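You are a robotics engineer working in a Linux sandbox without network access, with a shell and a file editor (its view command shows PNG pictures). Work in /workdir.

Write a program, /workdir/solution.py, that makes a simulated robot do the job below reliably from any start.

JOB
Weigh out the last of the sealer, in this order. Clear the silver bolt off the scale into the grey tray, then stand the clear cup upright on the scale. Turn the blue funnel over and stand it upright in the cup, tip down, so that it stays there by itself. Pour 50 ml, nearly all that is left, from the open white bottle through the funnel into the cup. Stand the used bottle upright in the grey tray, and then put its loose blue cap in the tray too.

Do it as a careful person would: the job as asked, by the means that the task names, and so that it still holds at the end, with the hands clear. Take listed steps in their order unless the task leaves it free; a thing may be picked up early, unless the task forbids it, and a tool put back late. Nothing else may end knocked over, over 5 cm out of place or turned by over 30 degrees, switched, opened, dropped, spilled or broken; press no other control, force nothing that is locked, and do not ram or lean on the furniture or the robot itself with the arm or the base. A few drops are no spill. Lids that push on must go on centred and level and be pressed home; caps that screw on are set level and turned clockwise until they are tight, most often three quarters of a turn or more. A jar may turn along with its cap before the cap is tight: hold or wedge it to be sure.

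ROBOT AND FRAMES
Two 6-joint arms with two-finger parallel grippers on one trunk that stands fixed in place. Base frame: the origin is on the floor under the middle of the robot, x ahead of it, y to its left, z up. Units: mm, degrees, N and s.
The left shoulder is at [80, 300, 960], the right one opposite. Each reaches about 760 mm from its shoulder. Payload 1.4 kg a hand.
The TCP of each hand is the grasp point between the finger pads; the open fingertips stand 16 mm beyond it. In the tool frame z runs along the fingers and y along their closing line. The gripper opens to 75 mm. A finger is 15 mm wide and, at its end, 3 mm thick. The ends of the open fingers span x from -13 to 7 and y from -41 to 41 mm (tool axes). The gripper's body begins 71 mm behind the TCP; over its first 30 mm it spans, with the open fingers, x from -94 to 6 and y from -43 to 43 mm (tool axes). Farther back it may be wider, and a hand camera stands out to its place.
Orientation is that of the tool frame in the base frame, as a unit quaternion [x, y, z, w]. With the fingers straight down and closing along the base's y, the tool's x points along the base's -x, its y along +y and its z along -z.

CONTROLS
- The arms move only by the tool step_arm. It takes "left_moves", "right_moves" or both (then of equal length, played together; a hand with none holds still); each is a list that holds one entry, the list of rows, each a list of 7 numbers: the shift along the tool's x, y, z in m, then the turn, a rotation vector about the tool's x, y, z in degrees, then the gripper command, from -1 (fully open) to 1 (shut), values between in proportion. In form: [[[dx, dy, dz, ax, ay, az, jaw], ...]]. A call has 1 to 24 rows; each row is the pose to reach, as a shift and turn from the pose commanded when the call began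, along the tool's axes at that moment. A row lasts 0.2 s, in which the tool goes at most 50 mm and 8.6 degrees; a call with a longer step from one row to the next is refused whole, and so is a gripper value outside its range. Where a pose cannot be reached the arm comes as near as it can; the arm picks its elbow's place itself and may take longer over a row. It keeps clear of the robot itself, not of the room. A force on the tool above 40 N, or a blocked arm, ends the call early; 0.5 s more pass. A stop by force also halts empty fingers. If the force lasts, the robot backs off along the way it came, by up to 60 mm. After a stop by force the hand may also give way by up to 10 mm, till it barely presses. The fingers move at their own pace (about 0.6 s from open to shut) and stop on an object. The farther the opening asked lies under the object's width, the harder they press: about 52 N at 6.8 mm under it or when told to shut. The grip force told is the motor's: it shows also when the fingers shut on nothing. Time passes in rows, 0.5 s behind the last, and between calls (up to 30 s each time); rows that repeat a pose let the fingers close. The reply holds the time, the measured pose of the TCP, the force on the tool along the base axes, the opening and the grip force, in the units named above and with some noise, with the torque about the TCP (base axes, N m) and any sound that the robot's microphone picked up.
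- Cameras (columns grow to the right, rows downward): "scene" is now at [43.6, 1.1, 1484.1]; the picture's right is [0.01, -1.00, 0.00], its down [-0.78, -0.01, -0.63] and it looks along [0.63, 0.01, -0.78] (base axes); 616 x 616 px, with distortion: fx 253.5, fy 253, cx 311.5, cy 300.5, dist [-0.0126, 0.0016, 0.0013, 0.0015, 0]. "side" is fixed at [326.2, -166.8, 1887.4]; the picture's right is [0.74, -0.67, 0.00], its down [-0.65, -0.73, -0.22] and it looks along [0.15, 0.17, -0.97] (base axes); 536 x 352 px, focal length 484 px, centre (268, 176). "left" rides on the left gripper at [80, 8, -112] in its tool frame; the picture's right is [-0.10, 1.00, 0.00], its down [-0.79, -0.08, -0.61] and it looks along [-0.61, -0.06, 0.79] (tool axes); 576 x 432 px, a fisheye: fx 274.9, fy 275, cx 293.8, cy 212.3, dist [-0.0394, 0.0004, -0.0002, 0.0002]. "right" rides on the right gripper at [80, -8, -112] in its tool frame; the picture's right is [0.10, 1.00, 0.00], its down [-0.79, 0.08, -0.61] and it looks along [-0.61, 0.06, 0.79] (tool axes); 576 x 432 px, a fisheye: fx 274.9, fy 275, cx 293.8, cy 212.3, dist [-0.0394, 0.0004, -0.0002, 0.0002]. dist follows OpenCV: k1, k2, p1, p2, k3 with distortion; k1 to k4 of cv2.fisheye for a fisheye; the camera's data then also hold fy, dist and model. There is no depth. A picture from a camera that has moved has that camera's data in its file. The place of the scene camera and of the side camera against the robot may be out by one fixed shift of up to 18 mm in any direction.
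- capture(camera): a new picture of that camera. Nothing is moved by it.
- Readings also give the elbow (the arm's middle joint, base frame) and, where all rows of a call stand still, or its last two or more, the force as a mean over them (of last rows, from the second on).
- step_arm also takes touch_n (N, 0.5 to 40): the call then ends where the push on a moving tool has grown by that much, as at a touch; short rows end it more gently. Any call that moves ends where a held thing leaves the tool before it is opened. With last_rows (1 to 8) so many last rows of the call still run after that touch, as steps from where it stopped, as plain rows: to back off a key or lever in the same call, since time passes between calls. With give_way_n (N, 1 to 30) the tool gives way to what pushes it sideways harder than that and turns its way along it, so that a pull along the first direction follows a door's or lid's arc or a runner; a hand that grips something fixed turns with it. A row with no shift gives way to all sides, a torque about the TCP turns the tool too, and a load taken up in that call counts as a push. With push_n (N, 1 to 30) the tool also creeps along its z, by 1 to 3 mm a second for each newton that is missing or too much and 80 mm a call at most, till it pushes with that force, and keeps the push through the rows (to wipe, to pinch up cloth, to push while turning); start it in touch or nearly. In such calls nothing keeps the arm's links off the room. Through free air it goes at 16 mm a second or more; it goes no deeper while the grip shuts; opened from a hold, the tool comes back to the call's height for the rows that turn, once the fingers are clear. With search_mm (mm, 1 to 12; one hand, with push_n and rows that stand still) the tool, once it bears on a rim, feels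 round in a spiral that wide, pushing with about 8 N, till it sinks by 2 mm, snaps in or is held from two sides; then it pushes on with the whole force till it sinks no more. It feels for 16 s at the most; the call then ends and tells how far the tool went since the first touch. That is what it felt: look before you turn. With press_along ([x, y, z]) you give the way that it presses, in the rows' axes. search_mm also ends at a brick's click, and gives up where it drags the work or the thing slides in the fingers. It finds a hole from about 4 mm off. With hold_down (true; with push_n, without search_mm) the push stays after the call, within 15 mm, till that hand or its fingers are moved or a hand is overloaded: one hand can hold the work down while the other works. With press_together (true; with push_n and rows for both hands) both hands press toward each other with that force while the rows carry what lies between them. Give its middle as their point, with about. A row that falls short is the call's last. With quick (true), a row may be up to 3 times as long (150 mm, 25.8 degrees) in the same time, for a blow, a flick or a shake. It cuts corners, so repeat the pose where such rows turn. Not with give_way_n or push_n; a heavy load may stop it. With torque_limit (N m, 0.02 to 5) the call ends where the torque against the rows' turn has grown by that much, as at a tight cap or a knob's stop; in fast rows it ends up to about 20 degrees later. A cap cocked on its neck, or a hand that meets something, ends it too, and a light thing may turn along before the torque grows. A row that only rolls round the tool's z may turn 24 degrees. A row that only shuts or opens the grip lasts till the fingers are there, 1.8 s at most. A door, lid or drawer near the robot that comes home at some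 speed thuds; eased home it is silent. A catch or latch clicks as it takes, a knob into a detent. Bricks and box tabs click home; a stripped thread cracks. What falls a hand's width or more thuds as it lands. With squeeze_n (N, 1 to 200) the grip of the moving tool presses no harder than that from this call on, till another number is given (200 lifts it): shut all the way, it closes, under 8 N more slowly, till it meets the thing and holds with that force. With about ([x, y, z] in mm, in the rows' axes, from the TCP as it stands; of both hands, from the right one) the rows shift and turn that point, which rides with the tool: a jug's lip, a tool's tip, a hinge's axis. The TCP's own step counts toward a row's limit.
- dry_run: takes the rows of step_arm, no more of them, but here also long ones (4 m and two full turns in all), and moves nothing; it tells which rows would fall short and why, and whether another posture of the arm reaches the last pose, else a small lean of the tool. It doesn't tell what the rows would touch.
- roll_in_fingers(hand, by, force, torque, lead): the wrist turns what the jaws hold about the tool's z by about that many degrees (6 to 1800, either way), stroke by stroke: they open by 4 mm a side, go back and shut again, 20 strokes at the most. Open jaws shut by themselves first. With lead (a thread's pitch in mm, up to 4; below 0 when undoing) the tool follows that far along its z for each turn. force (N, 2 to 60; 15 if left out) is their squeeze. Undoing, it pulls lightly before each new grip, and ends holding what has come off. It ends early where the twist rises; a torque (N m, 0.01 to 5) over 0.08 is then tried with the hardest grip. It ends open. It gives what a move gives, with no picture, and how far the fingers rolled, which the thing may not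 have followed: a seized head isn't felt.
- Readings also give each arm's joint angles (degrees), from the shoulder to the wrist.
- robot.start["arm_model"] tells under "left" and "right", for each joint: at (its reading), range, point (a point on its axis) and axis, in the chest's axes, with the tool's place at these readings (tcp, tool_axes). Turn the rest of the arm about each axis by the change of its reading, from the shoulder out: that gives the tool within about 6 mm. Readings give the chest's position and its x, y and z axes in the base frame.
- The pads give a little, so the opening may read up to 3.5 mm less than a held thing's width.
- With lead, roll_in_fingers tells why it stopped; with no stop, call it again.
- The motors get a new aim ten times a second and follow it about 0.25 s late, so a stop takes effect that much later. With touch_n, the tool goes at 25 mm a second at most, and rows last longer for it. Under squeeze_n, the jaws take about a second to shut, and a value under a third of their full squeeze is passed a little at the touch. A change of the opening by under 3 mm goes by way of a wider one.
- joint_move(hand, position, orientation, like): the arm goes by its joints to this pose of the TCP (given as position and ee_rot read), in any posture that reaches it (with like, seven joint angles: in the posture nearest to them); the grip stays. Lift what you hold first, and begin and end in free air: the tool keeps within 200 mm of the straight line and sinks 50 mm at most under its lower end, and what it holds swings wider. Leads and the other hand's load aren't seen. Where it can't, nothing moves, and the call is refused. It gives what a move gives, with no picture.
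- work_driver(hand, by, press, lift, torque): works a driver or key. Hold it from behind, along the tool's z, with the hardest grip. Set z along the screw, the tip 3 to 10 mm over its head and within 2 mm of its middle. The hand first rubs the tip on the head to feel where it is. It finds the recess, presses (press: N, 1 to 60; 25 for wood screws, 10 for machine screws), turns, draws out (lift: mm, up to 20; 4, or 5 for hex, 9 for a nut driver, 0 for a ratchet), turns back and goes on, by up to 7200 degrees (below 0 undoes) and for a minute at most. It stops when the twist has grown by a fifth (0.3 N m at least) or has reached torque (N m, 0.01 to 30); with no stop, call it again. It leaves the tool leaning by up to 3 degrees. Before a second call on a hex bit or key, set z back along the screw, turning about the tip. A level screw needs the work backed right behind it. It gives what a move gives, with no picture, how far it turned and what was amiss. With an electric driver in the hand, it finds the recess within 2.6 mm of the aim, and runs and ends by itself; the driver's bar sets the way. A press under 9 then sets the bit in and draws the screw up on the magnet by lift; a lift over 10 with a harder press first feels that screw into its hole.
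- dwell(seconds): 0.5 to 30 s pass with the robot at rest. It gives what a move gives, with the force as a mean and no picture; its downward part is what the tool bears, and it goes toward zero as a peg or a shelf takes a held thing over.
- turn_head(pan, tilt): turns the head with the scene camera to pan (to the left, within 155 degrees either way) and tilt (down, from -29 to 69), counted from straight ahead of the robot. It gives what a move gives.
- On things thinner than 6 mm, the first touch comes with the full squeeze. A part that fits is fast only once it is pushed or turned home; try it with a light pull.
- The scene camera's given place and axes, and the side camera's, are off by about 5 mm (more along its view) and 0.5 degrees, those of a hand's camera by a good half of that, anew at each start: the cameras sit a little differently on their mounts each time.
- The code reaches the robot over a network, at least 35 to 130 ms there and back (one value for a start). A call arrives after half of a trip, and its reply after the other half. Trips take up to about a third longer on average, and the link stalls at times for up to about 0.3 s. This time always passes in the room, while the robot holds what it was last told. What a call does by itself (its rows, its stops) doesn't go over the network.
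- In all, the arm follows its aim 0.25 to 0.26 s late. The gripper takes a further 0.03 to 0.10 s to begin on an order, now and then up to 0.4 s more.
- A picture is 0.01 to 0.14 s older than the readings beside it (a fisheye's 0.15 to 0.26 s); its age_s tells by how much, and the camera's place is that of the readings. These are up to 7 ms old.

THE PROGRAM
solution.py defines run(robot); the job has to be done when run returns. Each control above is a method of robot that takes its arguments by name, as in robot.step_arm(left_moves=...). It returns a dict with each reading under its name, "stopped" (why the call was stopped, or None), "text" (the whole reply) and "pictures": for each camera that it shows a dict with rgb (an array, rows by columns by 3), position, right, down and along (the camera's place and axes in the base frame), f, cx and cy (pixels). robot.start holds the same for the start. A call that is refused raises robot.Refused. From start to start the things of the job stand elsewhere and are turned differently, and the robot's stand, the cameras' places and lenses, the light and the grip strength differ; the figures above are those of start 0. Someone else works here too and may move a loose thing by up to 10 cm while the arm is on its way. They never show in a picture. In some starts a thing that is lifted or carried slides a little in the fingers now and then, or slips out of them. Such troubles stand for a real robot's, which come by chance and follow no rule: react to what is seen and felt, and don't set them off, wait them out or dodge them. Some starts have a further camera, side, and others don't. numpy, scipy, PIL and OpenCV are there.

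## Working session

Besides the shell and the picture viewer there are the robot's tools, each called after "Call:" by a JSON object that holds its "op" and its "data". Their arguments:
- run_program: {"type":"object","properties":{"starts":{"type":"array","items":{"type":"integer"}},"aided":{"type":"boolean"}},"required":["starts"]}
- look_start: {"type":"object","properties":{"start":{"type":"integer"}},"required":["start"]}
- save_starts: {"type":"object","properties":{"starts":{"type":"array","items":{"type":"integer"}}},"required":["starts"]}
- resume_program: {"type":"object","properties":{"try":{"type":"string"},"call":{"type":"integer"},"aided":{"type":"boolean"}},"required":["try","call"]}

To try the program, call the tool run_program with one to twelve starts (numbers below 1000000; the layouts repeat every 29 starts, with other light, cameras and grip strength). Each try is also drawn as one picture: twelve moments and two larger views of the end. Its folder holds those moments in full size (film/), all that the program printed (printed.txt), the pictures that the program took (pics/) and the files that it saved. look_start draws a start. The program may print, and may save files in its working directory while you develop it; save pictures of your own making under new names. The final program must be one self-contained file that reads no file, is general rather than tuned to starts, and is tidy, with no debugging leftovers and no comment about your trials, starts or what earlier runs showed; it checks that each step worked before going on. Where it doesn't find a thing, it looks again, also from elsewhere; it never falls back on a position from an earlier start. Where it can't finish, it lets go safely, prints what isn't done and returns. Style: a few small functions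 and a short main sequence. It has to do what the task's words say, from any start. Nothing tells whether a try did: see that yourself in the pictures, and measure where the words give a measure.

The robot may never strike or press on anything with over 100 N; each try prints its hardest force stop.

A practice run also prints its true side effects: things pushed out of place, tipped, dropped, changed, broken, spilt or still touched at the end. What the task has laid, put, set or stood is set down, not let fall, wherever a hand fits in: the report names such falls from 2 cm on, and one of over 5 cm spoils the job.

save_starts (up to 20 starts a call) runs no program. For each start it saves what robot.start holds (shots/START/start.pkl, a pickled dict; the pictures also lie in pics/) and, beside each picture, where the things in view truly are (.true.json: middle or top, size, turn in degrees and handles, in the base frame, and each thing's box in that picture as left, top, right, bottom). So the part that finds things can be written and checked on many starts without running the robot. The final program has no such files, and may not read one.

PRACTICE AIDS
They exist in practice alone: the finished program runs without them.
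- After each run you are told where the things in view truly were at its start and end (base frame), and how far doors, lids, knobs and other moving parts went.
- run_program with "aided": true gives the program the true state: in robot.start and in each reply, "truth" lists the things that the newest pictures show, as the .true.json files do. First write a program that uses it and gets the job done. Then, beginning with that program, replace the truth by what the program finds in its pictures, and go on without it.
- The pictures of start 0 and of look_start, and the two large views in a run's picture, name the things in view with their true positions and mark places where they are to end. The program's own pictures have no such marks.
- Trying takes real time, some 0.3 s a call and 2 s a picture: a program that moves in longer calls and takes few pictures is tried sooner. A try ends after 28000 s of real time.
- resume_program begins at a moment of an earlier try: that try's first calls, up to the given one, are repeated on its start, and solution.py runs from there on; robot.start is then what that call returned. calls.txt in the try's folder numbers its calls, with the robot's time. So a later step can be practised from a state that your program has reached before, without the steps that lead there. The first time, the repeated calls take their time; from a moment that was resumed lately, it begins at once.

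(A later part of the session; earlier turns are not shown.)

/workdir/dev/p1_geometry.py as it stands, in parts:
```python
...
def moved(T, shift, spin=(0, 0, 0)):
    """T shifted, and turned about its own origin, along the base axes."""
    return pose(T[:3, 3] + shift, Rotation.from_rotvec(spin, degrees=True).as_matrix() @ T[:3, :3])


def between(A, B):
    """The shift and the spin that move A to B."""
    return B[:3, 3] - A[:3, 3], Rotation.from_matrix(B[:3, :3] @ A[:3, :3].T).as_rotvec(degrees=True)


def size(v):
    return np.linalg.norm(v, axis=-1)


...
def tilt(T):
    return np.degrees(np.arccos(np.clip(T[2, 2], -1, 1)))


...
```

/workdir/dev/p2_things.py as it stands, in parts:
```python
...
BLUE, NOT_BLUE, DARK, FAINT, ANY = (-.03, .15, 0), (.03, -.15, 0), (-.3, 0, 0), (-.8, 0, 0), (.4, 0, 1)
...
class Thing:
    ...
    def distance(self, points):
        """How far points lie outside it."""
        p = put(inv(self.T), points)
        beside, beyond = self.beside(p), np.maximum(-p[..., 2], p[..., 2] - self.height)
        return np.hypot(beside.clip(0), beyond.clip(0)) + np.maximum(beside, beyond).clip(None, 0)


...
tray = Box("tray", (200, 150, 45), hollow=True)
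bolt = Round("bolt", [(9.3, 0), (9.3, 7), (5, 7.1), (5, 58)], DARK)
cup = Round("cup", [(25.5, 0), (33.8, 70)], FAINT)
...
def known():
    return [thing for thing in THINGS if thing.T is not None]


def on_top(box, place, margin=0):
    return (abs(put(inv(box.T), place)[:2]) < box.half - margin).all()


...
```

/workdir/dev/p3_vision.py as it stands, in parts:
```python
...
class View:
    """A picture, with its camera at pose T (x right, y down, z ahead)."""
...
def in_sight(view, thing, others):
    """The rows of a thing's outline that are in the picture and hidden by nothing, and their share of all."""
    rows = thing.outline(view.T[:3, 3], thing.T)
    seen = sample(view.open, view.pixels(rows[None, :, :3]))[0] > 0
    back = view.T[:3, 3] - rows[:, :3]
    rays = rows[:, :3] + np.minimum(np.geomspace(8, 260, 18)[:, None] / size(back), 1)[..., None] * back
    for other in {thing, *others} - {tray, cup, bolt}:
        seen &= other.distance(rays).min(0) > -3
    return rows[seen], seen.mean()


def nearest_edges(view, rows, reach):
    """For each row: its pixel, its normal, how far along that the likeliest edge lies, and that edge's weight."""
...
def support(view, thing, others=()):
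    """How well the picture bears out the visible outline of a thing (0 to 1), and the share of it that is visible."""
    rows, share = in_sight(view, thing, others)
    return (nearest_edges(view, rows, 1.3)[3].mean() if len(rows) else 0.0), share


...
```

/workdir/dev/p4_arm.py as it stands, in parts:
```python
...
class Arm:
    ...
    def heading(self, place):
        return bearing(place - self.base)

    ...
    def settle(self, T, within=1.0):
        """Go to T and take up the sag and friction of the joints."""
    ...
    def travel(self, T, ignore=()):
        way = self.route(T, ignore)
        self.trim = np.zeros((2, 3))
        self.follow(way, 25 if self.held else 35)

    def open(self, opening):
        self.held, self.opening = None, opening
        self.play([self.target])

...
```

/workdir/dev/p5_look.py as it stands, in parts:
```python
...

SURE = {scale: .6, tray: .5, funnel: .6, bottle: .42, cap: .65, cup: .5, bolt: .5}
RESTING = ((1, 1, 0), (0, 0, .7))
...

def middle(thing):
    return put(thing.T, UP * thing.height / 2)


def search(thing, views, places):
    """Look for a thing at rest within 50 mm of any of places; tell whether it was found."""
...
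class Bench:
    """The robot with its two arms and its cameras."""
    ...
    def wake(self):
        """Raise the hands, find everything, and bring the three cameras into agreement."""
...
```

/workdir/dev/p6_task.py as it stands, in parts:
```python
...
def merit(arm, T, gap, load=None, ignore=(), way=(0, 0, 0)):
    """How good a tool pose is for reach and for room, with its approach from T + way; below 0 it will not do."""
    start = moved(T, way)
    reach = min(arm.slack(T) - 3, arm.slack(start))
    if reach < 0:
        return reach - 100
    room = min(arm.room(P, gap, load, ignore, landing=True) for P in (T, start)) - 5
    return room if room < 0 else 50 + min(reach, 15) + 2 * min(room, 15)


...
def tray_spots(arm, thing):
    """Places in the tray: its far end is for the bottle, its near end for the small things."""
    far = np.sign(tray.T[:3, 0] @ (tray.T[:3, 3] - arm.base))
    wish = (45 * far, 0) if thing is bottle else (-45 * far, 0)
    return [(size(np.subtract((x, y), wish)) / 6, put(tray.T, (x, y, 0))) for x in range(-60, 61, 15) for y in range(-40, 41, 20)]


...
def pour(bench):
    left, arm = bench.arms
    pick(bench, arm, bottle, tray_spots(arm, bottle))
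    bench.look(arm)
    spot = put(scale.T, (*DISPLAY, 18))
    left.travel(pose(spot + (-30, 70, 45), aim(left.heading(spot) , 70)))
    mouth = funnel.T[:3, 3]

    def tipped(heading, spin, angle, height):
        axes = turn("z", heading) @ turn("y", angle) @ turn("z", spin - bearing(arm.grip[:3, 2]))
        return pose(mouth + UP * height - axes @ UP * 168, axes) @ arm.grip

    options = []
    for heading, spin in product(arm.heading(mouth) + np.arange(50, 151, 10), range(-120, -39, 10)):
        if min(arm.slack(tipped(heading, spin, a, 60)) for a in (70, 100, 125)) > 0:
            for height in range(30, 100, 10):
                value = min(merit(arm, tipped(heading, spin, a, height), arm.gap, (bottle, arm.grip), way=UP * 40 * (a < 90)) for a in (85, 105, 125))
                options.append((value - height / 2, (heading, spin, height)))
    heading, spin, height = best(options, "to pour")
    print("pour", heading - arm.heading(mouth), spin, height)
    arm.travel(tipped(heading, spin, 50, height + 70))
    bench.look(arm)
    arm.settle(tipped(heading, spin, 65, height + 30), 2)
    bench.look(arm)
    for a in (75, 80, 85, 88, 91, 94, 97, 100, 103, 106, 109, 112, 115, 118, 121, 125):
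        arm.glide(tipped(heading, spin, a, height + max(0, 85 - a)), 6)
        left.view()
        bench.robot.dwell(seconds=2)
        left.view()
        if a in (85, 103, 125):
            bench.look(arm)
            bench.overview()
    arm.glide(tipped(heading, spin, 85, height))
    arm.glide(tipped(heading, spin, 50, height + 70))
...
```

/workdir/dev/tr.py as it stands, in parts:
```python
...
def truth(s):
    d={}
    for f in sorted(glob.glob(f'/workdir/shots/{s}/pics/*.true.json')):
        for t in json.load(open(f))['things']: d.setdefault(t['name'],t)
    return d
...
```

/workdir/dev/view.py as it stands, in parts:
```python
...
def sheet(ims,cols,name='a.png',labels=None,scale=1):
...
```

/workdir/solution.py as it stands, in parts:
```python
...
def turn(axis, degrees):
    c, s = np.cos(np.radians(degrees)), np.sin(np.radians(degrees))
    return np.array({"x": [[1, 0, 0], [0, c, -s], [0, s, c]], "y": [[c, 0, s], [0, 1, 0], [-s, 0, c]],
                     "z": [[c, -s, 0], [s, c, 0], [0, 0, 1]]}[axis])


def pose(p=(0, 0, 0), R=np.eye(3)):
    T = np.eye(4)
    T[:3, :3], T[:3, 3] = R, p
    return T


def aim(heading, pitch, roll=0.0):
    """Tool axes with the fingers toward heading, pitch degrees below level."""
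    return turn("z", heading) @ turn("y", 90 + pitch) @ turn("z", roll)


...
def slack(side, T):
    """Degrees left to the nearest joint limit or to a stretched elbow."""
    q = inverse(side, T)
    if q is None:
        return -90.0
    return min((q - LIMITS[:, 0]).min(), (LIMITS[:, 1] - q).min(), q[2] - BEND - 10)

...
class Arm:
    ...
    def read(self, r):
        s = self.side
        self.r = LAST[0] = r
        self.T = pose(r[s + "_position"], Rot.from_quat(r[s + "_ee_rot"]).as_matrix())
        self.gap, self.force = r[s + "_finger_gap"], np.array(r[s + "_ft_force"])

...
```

```bash
cd /workdir/dev; cat mock.py; cat t1.py; cat view.py tr.py; cat xbase.py; ls; ls ../runs
```

```text
import glob,sys,time
exec(compile(''.join(open(f).read() for f in sorted(glob.glob('p[0-9]_*.py'))),'sol','exec'))
from tr import *
np.set_printoptions(precision=0,suppress=True,linewidth=200)
NAMES={scale:'kitchen scale',tray:'scrap tray',funnel:'funnel',bottle:'laminate sealer bottle',cap:'lid',cup:'mixing cup',bolt:'bolt'}
def tpose(t):
    T=pose([*t["centre"][:2], t["foot_top_z"][0]], turn("z", t["yaw"])) @ pose([-10.5 * (t["name"] == "funnel"), 0, 0])
    return T@pose((-29,0,8.5),turn('y',90)) if t['name']=='bolt' else T
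class Mock:
    class Refused(Exception): pass
    def __init__(s,n):
        s.start=start(n); s.n=n; s.T={c:pose(s.start[c+'_position'],Rotation.from_quat(s.start[c+'_ee_rot']).as_matrix()) for c in ('left','right')}; s.gap={'left':75,'right':75}; s.calls=0; s.rows=0; s.minslack=99
    def reply(s):
        r={'stopped':None}
        for c,T in s.T.items(): r.update({c+'_position':T[:3,3].copy(),c+'_ee_rot':Rotation.from_matrix(T[:3,:3]).as_quat(),c+'_finger_gap':s.gap[c]})
        return r
    def step_arm(s,left_moves=None,right_moves=None,**k):
        c='left' if left_moves else 'right'; rows=np.array((left_moves or right_moves)[0]); T0=P=s.T[c]; s.calls+=1; s.rows+=len(rows)
        for r in rows:
            T=T0@moved(np.eye(4),r[:3]*1000,r[3:6]); d,a=between(P,T); assert size(d)<50 and size(a)<8.6,(d,a); P=T
            arm=getattr(B[0],c); sl=arm.slack(T)
            if sl<-1: print('   slack',c,sl,T[:3,3])
            if arm.held is bottle and hasattr(s,'tilts'): s.tilts.append(tilt(T@inv(arm.grip)))
        s.T[c]=T; s.gap[c]=(1-r[6])*37.5 if r[6]<1 else s.gap[c]
        return s.reply()
    def dwell(s,seconds): return s.reply()
    def turn_head(s,**k): return s.reply()
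B=[None]
def wake(self):
    B[0]=self
    for arm in self.arms: arm.follow([arm.T, moved(arm.T, (-10, 0, 60)), pose((*arm.T[:2, 3] - (15, 0), 1050), aim(0, 65)), self.rest_pose(arm)], 35)
    tt=truth(self.robot.n)
    for t in THINGS: t.T=tpose(tt[NAMES[t]])
    for box, offset in MACHINES.items(): box.T = pose(scale.T[:3, 3] + offset)
Bench.wake=wake; Bench.look=lambda s,a:None; Bench.overview=lambda s:None; Arm.view=lambda s:None
oc=Arm.close_on
def close_on(s,thing,widths,squeeze):
    s.robot.gap[s.side]=np.mean(widths); oc(s,thing,widths,squeeze); OUT.append(f'{s.side[0]}:{thing.name} p{tilt(s.T)-90:.0f} w{s.gap:.0f} r{s.room(s.T,s.gap,ignore=[thing],landing=True):.0f} s{s.slack(s.T):.0f}')
Arm.close_on=close_on
oo=Arm.open
def open_(s,o):
    t=s.held; oo(s,o)
    if t: OUT.append(f'-> r{s.room(s.T,s.gap,ignore=[t],landing=True):.0f} s{s.slack(s.T):.0f}'+(str(put(inv(tray.T),middle(t))[:2]) if on_top(tray,middle(t)) else '')+';')
Arm.open=open_
if __name__=='__main__':
  import builtins
  for n in eval(sys.argv[1]):
    OUT=[]; print=lambda *a:OUT.append(' '.join(str(round(x)) if isinstance(x,float) else str(x) for x in a)) if a[0]!='==' else None
    m=Mock(n); t0=time.time()
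    try: run(m)
    except Trouble as e: OUT.append('TROUBLE '+str(e))
    builtins.print(n,' '.join(OUT),m.calls,m.rows,'%.0fs'%(time.time()-t0),flush=True)
exec(''.join(open(f).read() for f in ('p1_geometry.py','p2_things.py','p3_vision.py')))
from tr import *; from view import sheet
import time,sys
np.set_printoptions(precision=1,suppress=True,linewidth=200)
NAMES={scale:'kitchen scale',tray:'scrap tray',funnel:'funnel',bottle:'laminate sealer bottle',cap:'lid',cup:'mixing cup'}
def tpose(t): return pose([*t["centre"][:2], t["foot_top_z"][0]], turn("z", t["yaw"])) @ pose([-10.5 * (t["name"] == "funnel"), 0, 0])
def draw(v, things, k=2):
    im = cv2.resize(v.lens["rgb"], None, fx=k, fy=k, interpolation=cv2.INTER_CUBIC)
    for t in things:
        rows,_=in_sight(v,t,things)
        if not len(rows): continue
        uv,n,off,w=nearest_edges(v,rows,1.3)
        for u,x in zip((uv + .5) * k - .5,w): cv2.circle(im, tuple(np.round(u).astype(int)), 1, (0,200,0) if x>.4 else (255, 0, 0), -1)
    return im
if __name__=='__main__':
  for s in range(int(sys.argv[1]),int(sys.argv[2])):
    v=View(start(s)['pictures']['scene']); tt=truth(s); done=[]; t0=time.time(); line=''
    for th in NAMES:
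        yaws={scale:range(-114,-60,8),tray:np.arange(0,180,7.5)}.get(th,[-90])
        c=scan(v,th,[pose((x,y,BENCH),turn('z',a)) for x in range(300,800,100) for y in range(-500,500,100) for a in yaws],49,7 if len(yaws)>1 else 4.9)
        f=best_fit([v],th,c,done); done.append(th)
    T0=v.T
    adjust([v],done,{v:(10,.6),**{t:((30,30,0),(0,0,15)) for t in done}})
    e=np.array([(t.T-tpose(tt[NAMES[t]]))[:2,3] for t in done]); m=np.median(e,0)
    print(s,' '.join('%s %.2f/%.1f %.0f'%(t.name[:3],*support(v,t,done),size(d-m)) for t,d in zip(done,e)),m,*between(T0,v.T),'%.0fs'%(time.time()-t0))
import pickle,cv2,numpy as np
def load(run): 
    import glob
    return pickle.load(open(glob.glob(f'/workdir/runs/{run:03d}_*/log.pkl')[0],'rb'))
def sheet(ims,cols,name='a.png',labels=None,scale=1):
    h=max(i.shape[0] for i in ims);w=max(i.shape[1] for i in ims)
    rows=-(-len(ims)//cols); S=np.zeros((rows*h,cols*w,3),np.uint8)
    for k,i in enumerate(ims):
        if i.ndim==2: i=np.dstack([i]*3)
        i=np.ascontiguousarray(i).copy()
        if labels: cv2.putText(i,str(labels[k]),(4,16),0,0.55,(255,255,0),2)
        S[k//cols*h:k//cols*h+i.shape[0],k%cols*w:k%cols*w+i.shape[1]]=i
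    if scale!=1: S=cv2.resize(S,None,fx=scale,fy=scale,interpolation=cv2.INTER_AREA if scale<1 else cv2.INTER_CUBIC)
    cv2.imwrite('/workdir/dev/'+name,S[:,:,::-1])
import json,pickle,glob
def truth(s):
    d={}
    for f in sorted(glob.glob(f'/workdir/shots/{s}/pics/*.true.json')):
        for t in json.load(open(f))['things']: d.setdefault(t['name'],t)
    return d
def start(s): return pickle.load(open(f'/workdir/shots/{s}/start.pkl','rb'))

import pickle, time, cv2
np.set_printoptions(precision=1, suppress=True, linewidth=200)
LOG = []; LAST = [None]

class Arm:
    def __init__(self, robot, side):
        self.robot, self.side = robot, side
        self.read(robot.start)
        self.cmd, self.jaw = self.T.copy(), 75.0

    def read(self, r):
        s = self.side
        self.r = LAST[0] = r
        self.T = pose(r[s + "_position"], Rot.from_quat(r[s + "_ee_rot"]).as_matrix())
        self.gap, self.force = r[s + "_finger_gap"], np.array(r[s + "_ft_force"])

    def play(self, poses, jaw=None, **kw):
        if jaw is not None: self.jaw = jaw
        for i in range(0, len(poses), 24):
            rows = []
            for T in poses[i:i + 24]:
                D = np.linalg.inv(self.cmd) @ T
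                rows.append([*map(float, D[:3, 3] / 1000), *map(float, Rot.from_matrix(D[:3, :3]).as_rotvec(degrees=True)), float(1 - self.jaw / 37.5)])
            r = self.robot.step_arm(**{self.side + "_moves": [rows]}, **kw)
            self.read(r)
            self.cmd = T
            if r["stopped"]:
                print("STOP", r["text"])
                self.cmd = self.T.copy()
                return r
        return r

    def line(self, T, mm=30, deg=7, **kw):
        A = self.cmd
        v = Rot.from_matrix(A[:3, :3].T @ T[:3, :3]).as_rotvec()
        d = T[:3, 3] - A[:3, 3]
        n = int(max(np.linalg.norm(d) / mm, np.degrees(np.linalg.norm(v)) / deg)) + 1
        ps = [pose(A[:3, 3] + d * k / n, A[:3, :3] @ Rot.from_rotvec(v * k / n).as_matrix()) for k in range(1, n + 1)]
        r = self.play(ps, **kw)
        print(self.side, "to", T[:3, 3], "slack %.0f" % min(slack(self.side, P) for P in ps), "err", self.T[:3, 3] - T[:3, 3], Rot.from_matrix(self.T[:3, :3] @ T[:3, :3].T).as_rotvec(degrees=True), "F", self.force, "gap", self.gap, "t", r["clock"])
        return r

def shot(robot, cam, tag):
    r = robot.capture(camera=cam)
    LOG.append((tag, cam, dict(r), {k: v for k, v in LAST[0].items() if k != "pictures"}))
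    pickle.dump(LOG, open("log.pkl", "wb"))
    return r
Ts4.pkl
a.png
c1.py
c2.py
c3.py
c4.py
fit4.pkl
geo.py
k1.py
k2.py
kin.py
masks.pkl
mock.py
o1
o2
p1_geometry.py
p2_things.py
p3_vision.py
p4_arm.py
p5_look.py
p6_task.py
t1.py
t2.py
t3.py
tr.py
v0.py
view.py
x1.py
xbase.py
003_start0
004_start0
```

View /workdir/start0/pics/000_scene.png

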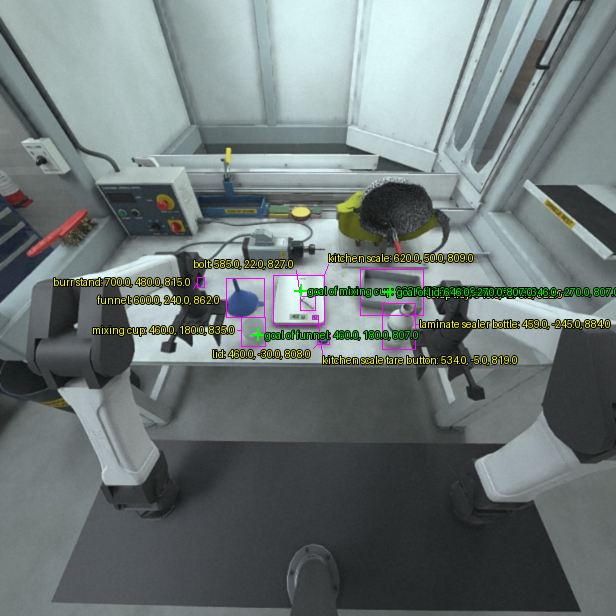

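```bash
cd /workdir/dev; cat k1.py; python3 -c "
from tr import *
import json
for k,v in truth(0).items(): print(k, json.dumps(v)[:400])
"; cat ../runs/004_start0/calls.txt | head -20
```

```text
exec(''.join(open(f).read() for f in ('p1_geometry.py','p2_things.py')))
from scipy.spatial import cKDTree
np.set_printoptions(precision=0,suppress=True,linewidth=200)
LB,RB=np.array([60,300,960.]),np.array([60,-300,960.])
def slack(b,T):
    q=inverse(b,T); return min((q-LIMITS[0]).min(),(LIMITS[1]-q).min())
def cloud(b,T,gap):
    _,w,e=forward(b,inverse(b,T)); ball=np.vstack([np.eye(3),-np.eye(3)])*42
    return np.vstack([put(T,np.vstack(hand_parts(gap)))]+[p+ball for p in [put(T,-WRIST_TO_TCP),*np.linspace(w,e,5)]])
# pour
for pitch,h in ((15,85),(20,75),(25,70),(30,70),(35,70)):
  G=pose((0,0,h),aim(0,pitch))
  print('pitch',pitch,h,'cam',put(G,HAND_BODY[3])[:,2].min().round(),'pick slack',[int(slack(RB,pose((60+r,-300,800))@G)) for r in (170,200,250,350,500,620)])
  for c in ((538,0),(588,50),(638,100)):
    funnel.T=pose((*c,945),turn('x',180)); res=[]
    rad=bearing(np.array(c)-RB[:2])
    for psi,sg in product(range(30,151,10),range(-130,-49,10)):
        hs=[];sl=[]
        for t in (60,90,105,125):
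            R=turn('z',rad+psi)@turn('y',t)@turn('z',sg)
            for up in range(10,120,5):
                B=pose(np.array([*c,945+up])-R@[0,0,168],R); T=B@G
                if funnel.distance(np.vstack([cloud(RB,T,66),put(B,bottle.skin)])).min()>8: break
            hs.append(up); sl.append(slack(RB,T))
        res.append((min(min(sl),10)*5-max(hs[2:]),psi,sg,hs,np.array(sl),inverse(RB,T)))
    res.sort(key=lambda x:-x[0]); print('  ',c,*res[0][1:])
bolt {"name": "bolt", "centre": [585.0, 22.0, 827.0], "size": [58.0, 20.0, 17.0], "yaw": -134.0, "tilt": 0, "foot_top_z": [818.0, 835.0], "box": [102, 284, 138, 314]}
scrap tray {"name": "scrap tray", "centre": [646.0, -270.0, 822.0], "size": [200.0, 150.0, 45.0], "yaw": -101.0, "tilt": 0, "foot_top_z": [800.0, 845.0], "box": [9, 258, 99, 339]}
mixing cup {"name": "mixing cup", "centre": [460.0, 180.0, 835.0], "size": [68.0, 66.0, 70.0], "yaw": -90.0, "tilt": 0, "foot_top_z": [800.0, 870.0], "box": [119, 191, 206, 286]}
kitchen scale pan {"name": "kitchen scale pan", "top": [638.0, 50.0, 818.0], "size": [146.0, 140.0], "yaw": -90.0}
funnel {"name": "funnel", "centre": [600.0, 240.0, 862.0], "size": [135.0, 115.0, 125.0], "yaw": -90.0, "tilt": 0, "foot_top_z": [800.0, 925.0], "box": [229, 269, 319, 335]}
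laminate sealer bottle {"name": "laminate sealer bottle", "centre": [459.0, -245.0, 884.0], "size": [66.0, 66.0, 168.0], "yaw": -52.0, "tilt": 0, "foot_top_z": [800.0, 968.0], "box": [-3, 214, 26, 278]}
lid {"name": "lid", "centre": [460.0, -30.0, 808.0], "size": [34.0, 34.0, 16.0], "yaw": -90.0, "tilt": 0, "foot_top_z": [800.0, 816.0], "box": [50, 213, 72, 239]}
kitchen scale tare button {"name": "kitchen scale tare button", "centre": [534.0, -5.0, 819.0], "handles": [[534.0, -5.0, 821.0]], "moves": "slides", "axis": [0.0, 0.0, -1.0], "now": -0.0, "shut_open": [0.0, 2.0], "box": [86, 265, 97, 276]}
kitchen scale {"name": "kitchen scale", "centre": [620.0, 50.0, 809.0], "size": [170.0, 220.0, 18.0], "yaw": -90.0, "tilt": 0, "foot_top_z": [800.0, 818.0], "box": [76, 251, 171, 342]}
thick router burr {"name": "thick router burr", "centre": [700.0, 465.0, 833.0], "size": [9.0, 8.0, 50.0], "yaw": -90.0, "tilt": 0, "foot_top_z": [808.0, 858.0]}
burr stand {"name": "burr stand", "centre": [700.0, 480.0, 815.0], "size": [124.0, 44.0, 30.0], "yaw": -90.0, "tilt": 0, "foot_top_z": [800.0, 830.0], "box": [442, 307, 471, 339]}
slim router burr {"name": "slim router burr", "centre": [700.0, 495.0, 833.0], "size": [8.0, 8.0, 50.0], "yaw": -90.0, "tilt": 0, "foot_top_z": [808.0, 858.0], "box": [436, 336, 447, 352]}
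medium router burr {"name": "medium router burr", "centre": [700.0, 525.0, 833.0], "size": [8.0, 8.0, 50.0], "yaw": -90.0, "tilt": 0, "foot_top_z": [808.0, 858.0], "box": [450, 329, 464, 350]}
1 1.8 s step_arm
2 3.6 s step_arm
3 5.4 s step_arm
4 7.2 s step_arm
5 8.3 s turn_head
6 8.4 s capture
7 11.0 s step_arm
8 12.1 s dwell
9 12.2 s capture
10 12.3 s capture
11 13.5 s step_arm
12 14.5 s dwell
13 14.6 s capture
14 14.8 s capture
15 16.4 s step_arm
16 17.5 s dwell
17 17.6 s capture
18 17.8 s capture
19 19.2 s step_arm
20 20.5 s dwell
```

```bash
cd /workdir/dev; python3 - <<'E'
s=open('p6_task.py').read()
s=s.replace("reach = min(arm.slack(T) - 3, arm.slack(start))","reach = min(arm.slack(T) - 3, arm.slack(start), arm.slack(moved(T, UP * 50)))")
s=s.replace('''    """Places in the tray: its far end is for the bottle, its near end for the small things."""
    far = np.sign(tray.T[:3, 0] @ (tray.T[:3, 3] - arm.base))
    wish = (45 * far, 0) if thing is bottle else (-45 * far, 0)
    return [(size(np.subtract((x, y), wish)) / 6, put(tray.T, (x, y, 0))) for x in range(-60, 61, 15) for y in range(-40, 41, 20)]
''','''    """Places in the tray: as the arm sees it, the bottle goes right, the bolt far left and the cap near left."""
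    wish = turn("z", arm.heading(middle(tray))) @ {bottle: (-5, -55, 0), bolt: (50, 45, 0), cap: (-35, 55, 0)}[thing]
    shifts = [tray.T[:3, :3] @ (x, y, 0) for x in range(-54, 55, 18) for y in range(-32, 33, 16)]
    return [(size(shift - wish) / 3, tray.T[:3, 3] + shift) for shift in shifts]
''')
s=s.replace('''    spot = put(scale.T, (*DISPLAY, 18))
    left.travel(pose(spot + (-30, 70, 45), aim(left.heading(spot) , 70)))
''','')
s=s.replace('''    arm.settle(tipped(heading, spin, 65, height + 30), 2)
''','''    arm.settle(tipped(heading, spin, 65, height + 30), 2)
    spot = put(scale.T, (*DISPLAY, 18))
    left.travel(pose(spot + (-70, 90, 20), aim(left.heading(spot) , 65)))
''')
open('p6_task.py','w').write(s)
E
cat > d_log.py <<'E'


# ================================================================ development only
import pickle, traceback, time, base64, builtins
np.set_printoptions(precision=1, suppress=True, linewidth=200)
NAMES = {scale: 'kitchen scale', tray: 'scrap tray', funnel: 'funnel', bottle: 'laminate sealer bottle', cap: 'lid', cup: 'mixing cup', bolt: 'bolt'}
SPY = [None]
def print(*a, **k): builtins.print('[%d]' % (len(SPY[0].log) - 1 + SPY[0].first), *a, **k)
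class Spy:
    def __init__(s, robot):
        s.r, s.start, s.Refused, s.log, s.truth, s.first = robot, robot.start, robot.Refused, [('start', {}, dict(robot.start))], {}, 0
    def __getattr__(s, name):
        def f(**k):
            try: r = getattr(s.r, name)(**k)
            except s.Refused as e:
                print('REFUSED', name, e); raise
            s.log.append((name, k, dict(r)))
            if name == 'capture': s.truth = {t['name']: t for t in r.get('truth') or []}
            if r.get('stopped'): print('STOP', r['text'][:300])
            elif 'sound' in r.get('text', '') or 'heard' in r.get('text', ''): print('SOUND', [l for l in r['text'].splitlines() if 'sound' in l or 'heard' in l])
            return r
        return f
def overlay(v, k=1.5):
    im = cv2.resize(v.lens["rgb"], None, fx=k, fy=k, interpolation=cv2.INTER_CUBIC)
    for t in known():
        rows, _ = in_sight(v, t, known())
        if not len(rows): continue
        uv, n, off, w = nearest_edges(v, rows, 1.3)
        for u, x in zip((uv + .5) * k - .5, w): cv2.circle(im, tuple(np.round(u).astype(int)), 1, (0, 200, 0) if x > .4 else (255, 0, 0), -1)
    return im
def report(view, tag):
    n = len(SPY[0].log) - 1 + SPY[0].first
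    cv2.imwrite('ov_%03d.jpg' % n, overlay(view)[:, :, ::-1])
    out = []
    for t in known():
        f, sh = support(view, t, known()); tt = SPY[0].truth.get(NAMES[t])
        if sh > .1: out.append('%s %.2f/%.1f' % (t.name[:3], f, sh) + (' (%.0f %.0f %.0f)' % tuple(middle(t) - tt['centre']) + (' t%.0f/%.0f' % (tilt(t.T), tt['tilt']) if t is not bolt and (tt['tilt'] or tilt(t.T) > .5) else '') if tt else ''))
    print(tag, '; '.join(out))
_look = Bench.look
def look_(self, arm, *a, **k):
    view = _look(self, arm, *a, **k)
    report(view, 'look %s err %s %s gap %.1f' % (arm.side[0], *between(arm.reading, arm.T), arm.gap))
    return view
Bench.look = look_
def dump_state(bench, name):
    st = dict(things={t.name: t.T for t in [*THINGS, *MACHINES]}, bench={k: v for k, v in vars(bench).items() if k not in ('robot', 'left', 'right', 'arms')},
              arms=[{k: (v.name if isinstance(v, Thing) else v) for k, v in vars(a).items() if k not in ('robot', 'other', 'tree', 'cloud_at')} for a in bench.arms], call=len(SPY[0].log) - 1 + SPY[0].first, step=name)
    pickle.dump(st, open('state_%s.pkl' % name, 'wb'))
    print('==', name, 'cpu %.0f' % time.process_time())
def load_state(robot, st):
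    bench = Bench.__new__(Bench); bench.robot = robot; vars(bench).update(st['bench'])
    bench.arms = bench.left, bench.right = Arm.__new__(Arm), Arm.__new__(Arm)
    by = {t.name: t for t in [*THINGS, *MACHINES]}
    for n, T in st['things'].items():
        if n in by: by[n].T = T
    for a, o, d in zip(bench.arms, bench.arms[::-1], st['arms']):
        vars(a).update(d); a.robot, a.other, a.held = robot, o, by.get(d['held'])
    return bench
def spied(f):
    def g(bench, *a, **k):
        dump_state(bench, f.__name__); return f(bench, *a, **k)
    g.__name__, g.__doc__ = f.__name__, f.__doc__
    return g
for _n in 'clear_bolt stand_cup pass_funnel seat_funnel pour stow_bottle stow_cap'.split():
    if _n in globals(): globals()[_n] = spied(globals()[_n])
_run = run
RESUME = None
def run(robot):
    spy = SPY[0] = Spy(robot)
    try:
        if RESUME:
            st = pickle.loads(base64.b64decode(RESUME[0])); spy.first = st['call']; bench = load_state(spy, st)
            for n in RESUME[1]: globals()[n](bench)
        else: _run(spy)
    except Exception: builtins.print(traceback.format_exc())
    finally:
        for _, _, r in spy.log:
            for p in (r.get('pictures') or {}).values():
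                if isinstance(p['rgb'], np.ndarray) and p['rgb'].ndim == 3: p['rgb'] = cv2.imencode('.png', p['rgb'])[1]
        pickle.dump(spy.log, open('log.pkl', 'wb'))
        print('end cpu %.0f' % time.process_time())
E
cat > build.py <<'E'
import sys,glob,base64
s=''.join(open(f).read() for f in sorted(glob.glob('/workdir/dev/p[0-9]_*.py')))
a=sys.argv[1:]
if a!=['final']:
    s+=open('/workdir/dev/d_log.py').read()
    if a:
        st=open(glob.glob(f'/workdir/runs/{int(a[0]):03d}_*/state_{a[1]}.pkl')[0],'rb').read()
        import pickle; print('call',pickle.loads(st)['call'])
        steps=[x for x in a[2:] if not x.endswith('.py')] or a[1:2]
        for x in a[2:]:
            if x.endswith('.py'): s+=open(x).read()
        s+=f'\nRESUME = ({base64.b64encode(st)!r}, {steps!r})\n'
open('/workdir/solution.py','w').write(s)
E
export OMP_NUM_THREADS=1; python3 mock.py "[0,3]" & python3 mock.py "[9,18]"; wait; df -h /workdir | tail -1
```

```text
9 l:bolt p48 w13 r21 s34 -> r20 s73; r:bolt p48 w56 r21 s38 -> r20 s65[18.  0.]; l:cup p55 w61 r52 s42 -> r51 s47; l:funnel p40 w12 r60 s63 r:funnel p14 w6 r60 s50 -> r60 s47; -> r34 s54; r:bottle p26 w64 r31 s28 pour 150 -90 90 TROUBLE no clear way for the right arm 70 451 8s
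0 r:bolt p48 w13 r21 s32 -> r20 s40[-18.   0.]; l:cup p45 w61 r51 s45 -> r51 s36; l:funnel p40 w12 r60 s73 r:funnel p14 w6 r60 s50 -> r60 s48; -> r33 s50; r:bottle p26 w64 r31 s26 pour 150 -90 90 TROUBLE no clear way for the right arm 56 373 8s
18 l:bolt p54 w13 r13 s27 -> r20 s49; r:bolt p42 w56 r22 s22 -> r14 s39[-18. -16.]; l:cup p50 w61 r52 s48 -> r51 s35; l:funnel p40 w12 r60 s73 r:funnel p14 w6 r60 s50 -> r60 s47; -> r33 s38; r:bottle p30 w64 r40 s25 pour 130 -100 90 -> r13 s70[-18.  32.]; r:cap p55 w32 r22 s69 -> r8 s50[ 54. -16.]; 112 725 14s
3 r:bolt p48 w13 r21 s61 -> r21 s71[18. -0.]; l:cup p55 w61 r52 s39 -> r51 s46; l:funnel p40 w12 r60 s53 r:funnel p14 w6 r60 s50 -> r60 s47; -> r33 s69; r:bottle p22 w64 r21 s16 pour 70 -50 70 -> r23 s46[-36.  -0.]; r:cap p60 w32 r22 s48 -> r5 s69[54. 32.]; 98 653 30s
/dev/vda        252G  1.7G   80G   3% /
```

```bash
cd /workdir/dev; python3 build.py
```

```text
(no output)
```

Call:
{"op": "run_program", "data": {"starts": [3], "aided": true}}

```text
start 3: the program ran to its end; ended at 10 s after 8 calls; force stops 0; side effects: none; picture: runs/005_start3/film.png
truly, at the start (base frame, mm): bolt middle [544.0, -66.0, 827.0], turned -9.0 degrees; scrap tray middle [562.0, -365.0, 822.0], turned 72.0 degrees; mixing cup middle [360.0, 130.0, 835.0], turned -90.0 degrees; kitchen scale pan top [538.0, 0.0, 818.0], turned -90.0 degrees; funnel middle [500.0, 190.0, 862.0], turned -90.0 degrees; laminate sealer bottle middle [309.0, -224.0, 884.0], turned -108.0 degrees; lid middle [360.0, -80.0, 808.0], turned -90.0 degrees; thick router burr middle [600.0, 415.0, 833.0], turned -90.0 degrees; burr stand middle [600.0, 430.0, 815.0], turned -90.0 degrees; slim router burr middle [600.0, 445.0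, 833.0], turned -90.0 degrees; kitchen scale tare button middle [434.0, -55.0, 819.0], slid to -0.0 (shut 0.0, open 2.0); medium router burr middle [600.0, 475.0, 833.0], turned -90.0 degrees; toggle clamp lever middle [679.0, -347.0, 917.0], turned to -0.0 degrees (shut 0.0, open 62.0); kitchen scale middle [520.0, 0.0, 809.0], turned -90.0 degrees; spindle tool middle [740.0, 91.0, 867.0], turned 0.0 degrees; black router burr middle [740.0, -69.0, 850.0], turned 0.0 degrees
truly, at the end (base frame, mm): bolt middle [544.0, -66.0, 827.0], turned -9.0 degrees; scrap tray middle [562.0, -365.0, 822.0], turned 72.0 degrees; mixing cup middle [360.0, 130.0, 835.0], turned -90.0 degrees; kitchen scale pan top [538.0, 0.0, 818.0], turned -90.0 degrees; funnel middle [500.0, 190.0, 862.0], turned -90.0 degrees; laminate sealer bottle middle [309.0, -224.0, 884.0], turned -108.0 degrees; lid middle [360.0, -80.0, 808.0], turned -90.0 degrees; thick router burr middle [600.0, 415.0, 833.0], turned -90.0 degrees; toggle clamp lever middle [679.0, -347.0, 917.0], turned to -0.0 degrees (shut 0.0, open 62.0); slim router burr middle [600.0, 445.0, 833.0], turned -90.0 degrees; burr stand middle [600.0, 430.0, 815.0], turned -90.0 degrees; medium router burr middle [600.0, 475.0, 833.0], turned -90.0 degrees; kitchen scale tare button middle [434.0, -55.0, 819.0], slid to -0.0 (shut 0.0, open 2.0)
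truly, parts that move: kitchen scale tare button slides from 0 (shut) to 2 (open) mm: -0 at the start, -0 to -0 on the way, -0 at the end; toggle clamp lever turns from 0 (shut) to 62 (open) degrees: -0 at the start, -0 to -0 on the way, -0 at the end; toggle clamp arm turns from -1 (shut) to 100 (open) degrees: 0 at the start, 0 to 0 on the way, 0 at the end
[8] search scale 0.86 [504.1  -3.3 800. ]
[8] search tray 0.51 [ 538.8 -361.3  800. ]
[8] search funnel 0.74 [483.  195.3 800. ]
[8] search bottle 0.56 [ 296.3 -226.3  800. ]
[8] search cap 0.81 [346.  -83.3 800. ]
[8] search cup 0.82 [344.1 125.6 800. ]
[8] search bolt 0.48 [518.6 -61.2 826.5]
Traceback (most recent call last):
  File "solution.py", line 981, in run
    else: _run(spy)
          ~~~~^^^^^
  File "solution.py", line 901, in run
    bench.wake()
    ~~~~~~~~~~^^
  File "solution.py", line 633, in wake
    raise Trouble("the bolt was not found")
<run_path>.Trouble: the bolt was not found

[8] end cpu 17
```

```bash
cd /workdir/dev; cat > rp.py <<'E'
# replay helper: exec(open('rp.py').read())
import glob,sys,os
exec(compile(''.join(open(f).read() for f in sorted(glob.glob('/workdir/dev/p[0-9]_*.py'))+['/workdir/dev/d_log.py']),'sol','exec'))
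from view import sheet
from tr import truth
def rundir(run): return glob.glob(f'/workdir/runs/{run:03d}_*')[0]
def load(run):
    L=pickle.load(open(rundir(run)+'/log.pkl','rb'))
    for _,_,r in L:
        for p in (r.get('pictures') or {}).values():
            if p['rgb'].ndim<3: p['rgb']=cv2.imdecode(p['rgb'],1)
    return L
class End(Exception): pass
class Replay:
    class Refused(Exception): pass
    def __init__(s,L,i=0): s.L,s.i,s.start=L,i,L[0][2]
    def __getattr__(s,name):
        def f(**k):
            s.i+=1
            if s.i>=len(s.L) or s.L[s.i][0]!=name: raise End((s.i,name))
            return s.L[s.i][2]
        return f
def replay(run):
    os.makedirs('/tmp/rp',exist_ok=True); os.chdir('/tmp/rp')
    SPY[0]=Spy(Replay(load(run))); return SPY[0]
def tpose(t):
    T=pose([*t["centre"][:2], t["foot_top_z"][0]], turn("z", t["yaw"])) @ pose([-10.5 * (t["name"] == "funnel"), 0, 0])
    return T@pose((-29,0,8.5),turn('y',90)) if t['name']=='bolt' else T
E
cat > r1.py <<'E'
exec(open('rp.py').read())
VS=[]; _i=View.__init__
def init(s,p): _i(s,p); VS.append(s)
View.__init__=init
b=Bench(replay(int(sys.argv[1])))
try: b.wake()
except Trouble as e: print(e)
tt=truth(int(rundir(int(sys.argv[1])).split('start')[1])%29)
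for t in known(): print(t.name, (t.T-tpose(tt[NAMES[t]]))[:3,3], [np.round(support(v,t,known()),2).tolist() for v in VS[2:]])
for a in b.arms: print(between(a.reading,a.T))
if bolt.T is None: bolt.T=moved(tpose(tt['bolt']),(scale.T-tpose(tt['kitchen scale']))[:3,3])
sheet([overlay(v,1.5) for v in VS[3:5]]+[overlay(VS[2],3)[500:1150,450:1314]],2)
E
python3 r1.py 5
```

```text
[8] search scale 0.86 [504.1  -3.3 800. ]
[8] search tray 0.51 [ 538.8 -361.3  800. ]
[8] search funnel 0.74 [483.  195.3 800. ]
[8] search bottle 0.56 [ 296.3 -226.3  800. ]
[8] search cap 0.81 [346.  -83.3 800. ]
[8] search cup 0.82 [344.1 125.6 800. ]
[8] search bolt 0.48 [518.6 -61.2 826.5]
[8] the bolt was not found
[8] scale [ 3.7  0.5 -0. ] [[0.92, 1.0], [0.68, 0.95], [0.73, 0.97]]
[8] tray [ 3.3 -2.1 -0. ] [[0.72, 0.9], [0.74, 1.0], [0.56, 1.0]]
[8] funnel [4.3 1.  0. ] [[0.78, 0.98], [0.77, 1.0], [0.65, 1.0]]
[8] bottle [ 3.8 -0.6  0. ] [[0.57, 0.97], [0.52, 1.0], [0.56, 0.93]]
[8] cap [ 3.6  0.  -0. ] [[0.82, 1.0], [0.78, 1.0], [0.01, 0.43]]
[8] cup [ 3.   1.6 -0. ] [[0.82, 1.0], [0.71, 1.0], [0.95, 1.0]]
[8] (array([-1.7, -0.2, -2.9]), array([-1.2,  3.1,  1.9]))
[8] (array([1.7, 0.2, 1. ]), array([ 0.1, -0.7,  1.1]))
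```

View /workdir/dev/a.png

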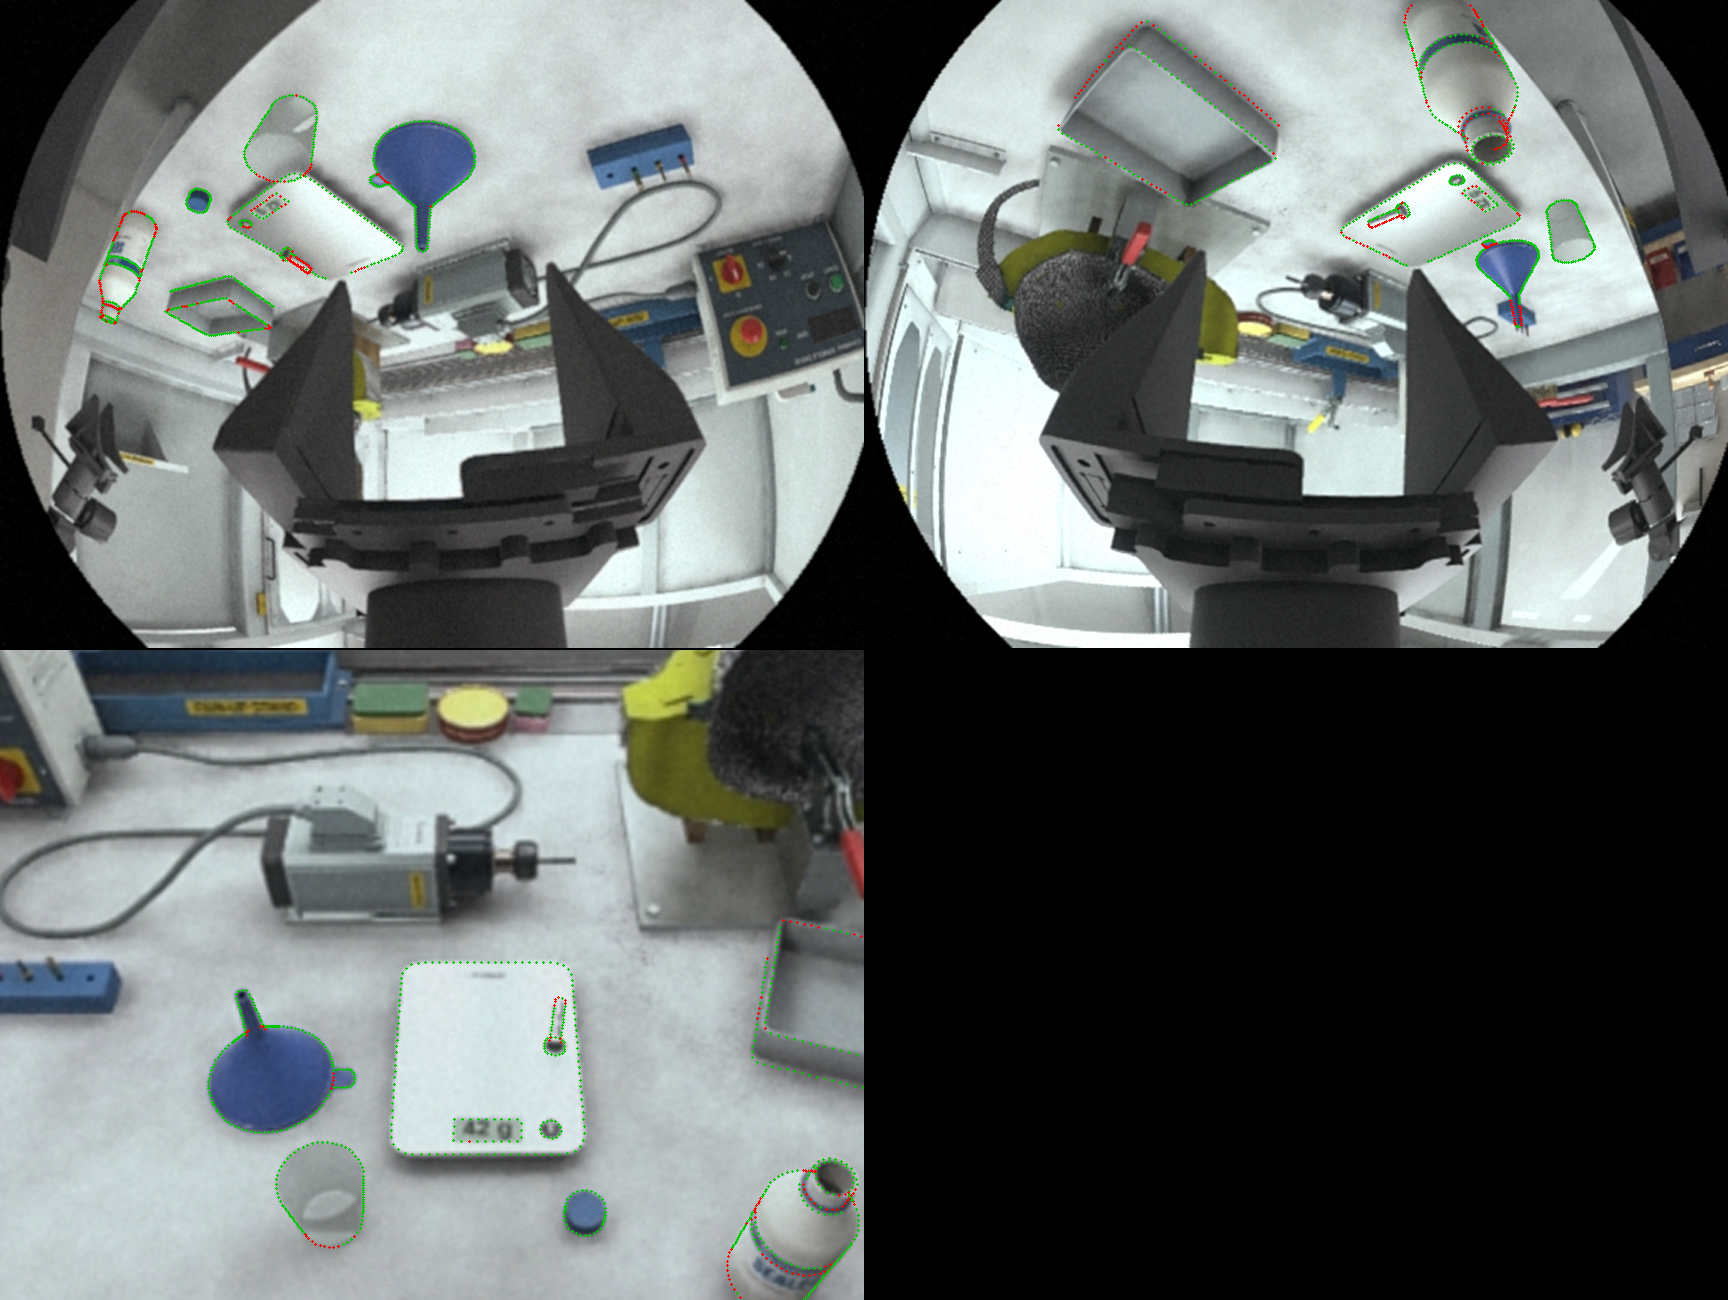

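```bash
cd /workdir/dev; python3 - <<'E'
s=open('p3_vision.py').read()
s=s.replace('''    rays = rows[:, :3] + np.minimum(np.geomspace(8, 260, 18)[:, None] / size(back), 1)[..., None] * back
    for other in {thing, *others} - {tray, cup, bolt}:
        seen &= other.distance(rays).min(0) > -3
''','''    far = size(back)
    for other in {thing, *others} - {cup, bolt} - ({thing} & {tray}):
        nearest = ((middle(other) - rows[:, :3]) * back).sum(1) / far
        along = (nearest + np.linspace(-100, 100, 67 if other is tray else 23)[:, None]).clip(8, far)
        seen &= other.distance(rows[:, :3] + (along / far)[..., None] * back).min(0) > (-3 if other is thing else 0)
''')
open('p3_vision.py','w').write(s)
s=open('p5_look.py').read()
m='''def middle(thing):
    return put(thing.T, UP * thing.height / 2)


'''
s=s.replace(m,'').replace("bolt: .5}","bolt: .4}")
open('p5_look.py','w').write(s)
s=open('p2_things.py').read()
s=s.replace("def on_top(",m+"def on_top(").replace("(5, 58)], DARK)","(5, 58)], FAINT)")
open('p2_things.py','w').write(s)
E
python3 r1.py 5; python3 build.py
```

```text
[8] search scale 0.86 [504.1  -3.3 800. ]
[8] search tray 0.51 [ 538.8 -361.3  800. ]
[8] search funnel 0.73 [483.  195.3 800. ]
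[8] search bottle 0.57 [ 296.3 -226.3  800. ]
[8] search cap 0.81 [346.  -83.3 800. ]
[8] search cup 0.82 [344.1 125.6 800. ]
[8] search bolt 0.5 [518.6 -61.1 826.5]
[8] scale [ 3.6  0.5 -0. ] [[0.92, 1.0], [0.68, 0.95], [0.73, 0.97]]
[8] tray [ 3.3 -2.1 -0. ] [[0.72, 0.9], [0.74, 1.0], [0.56, 1.0]]
[8] funnel [4.3 1.  0. ] [[0.77, 0.99], [0.77, 1.0], [0.65, 1.0]]
[8] bottle [ 3.8 -0.6  0. ] [[0.58, 0.97], [0.52, 1.0], [0.56, 0.93]]
[8] cap [ 3.6  0.  -0. ] [[0.82, 1.0], [0.78, 1.0], [0.0, 0.0]]
[8] cup [ 2.9  1.6 -0. ] [[0.82, 1.0], [0.72, 1.0], [0.95, 1.0]]
[8] bolt [ 3.2  0.3 -0. ] [[0.65, 1.0], [0.3, 1.0], [0.54, 1.0]]
[8] (array([-1.7, -0.2, -2.9]), array([-1.2,  3.1,  1.9]))
[8] (array([1.7, 0.2, 1. ]), array([ 0.1, -0.7,  1.1]))
```

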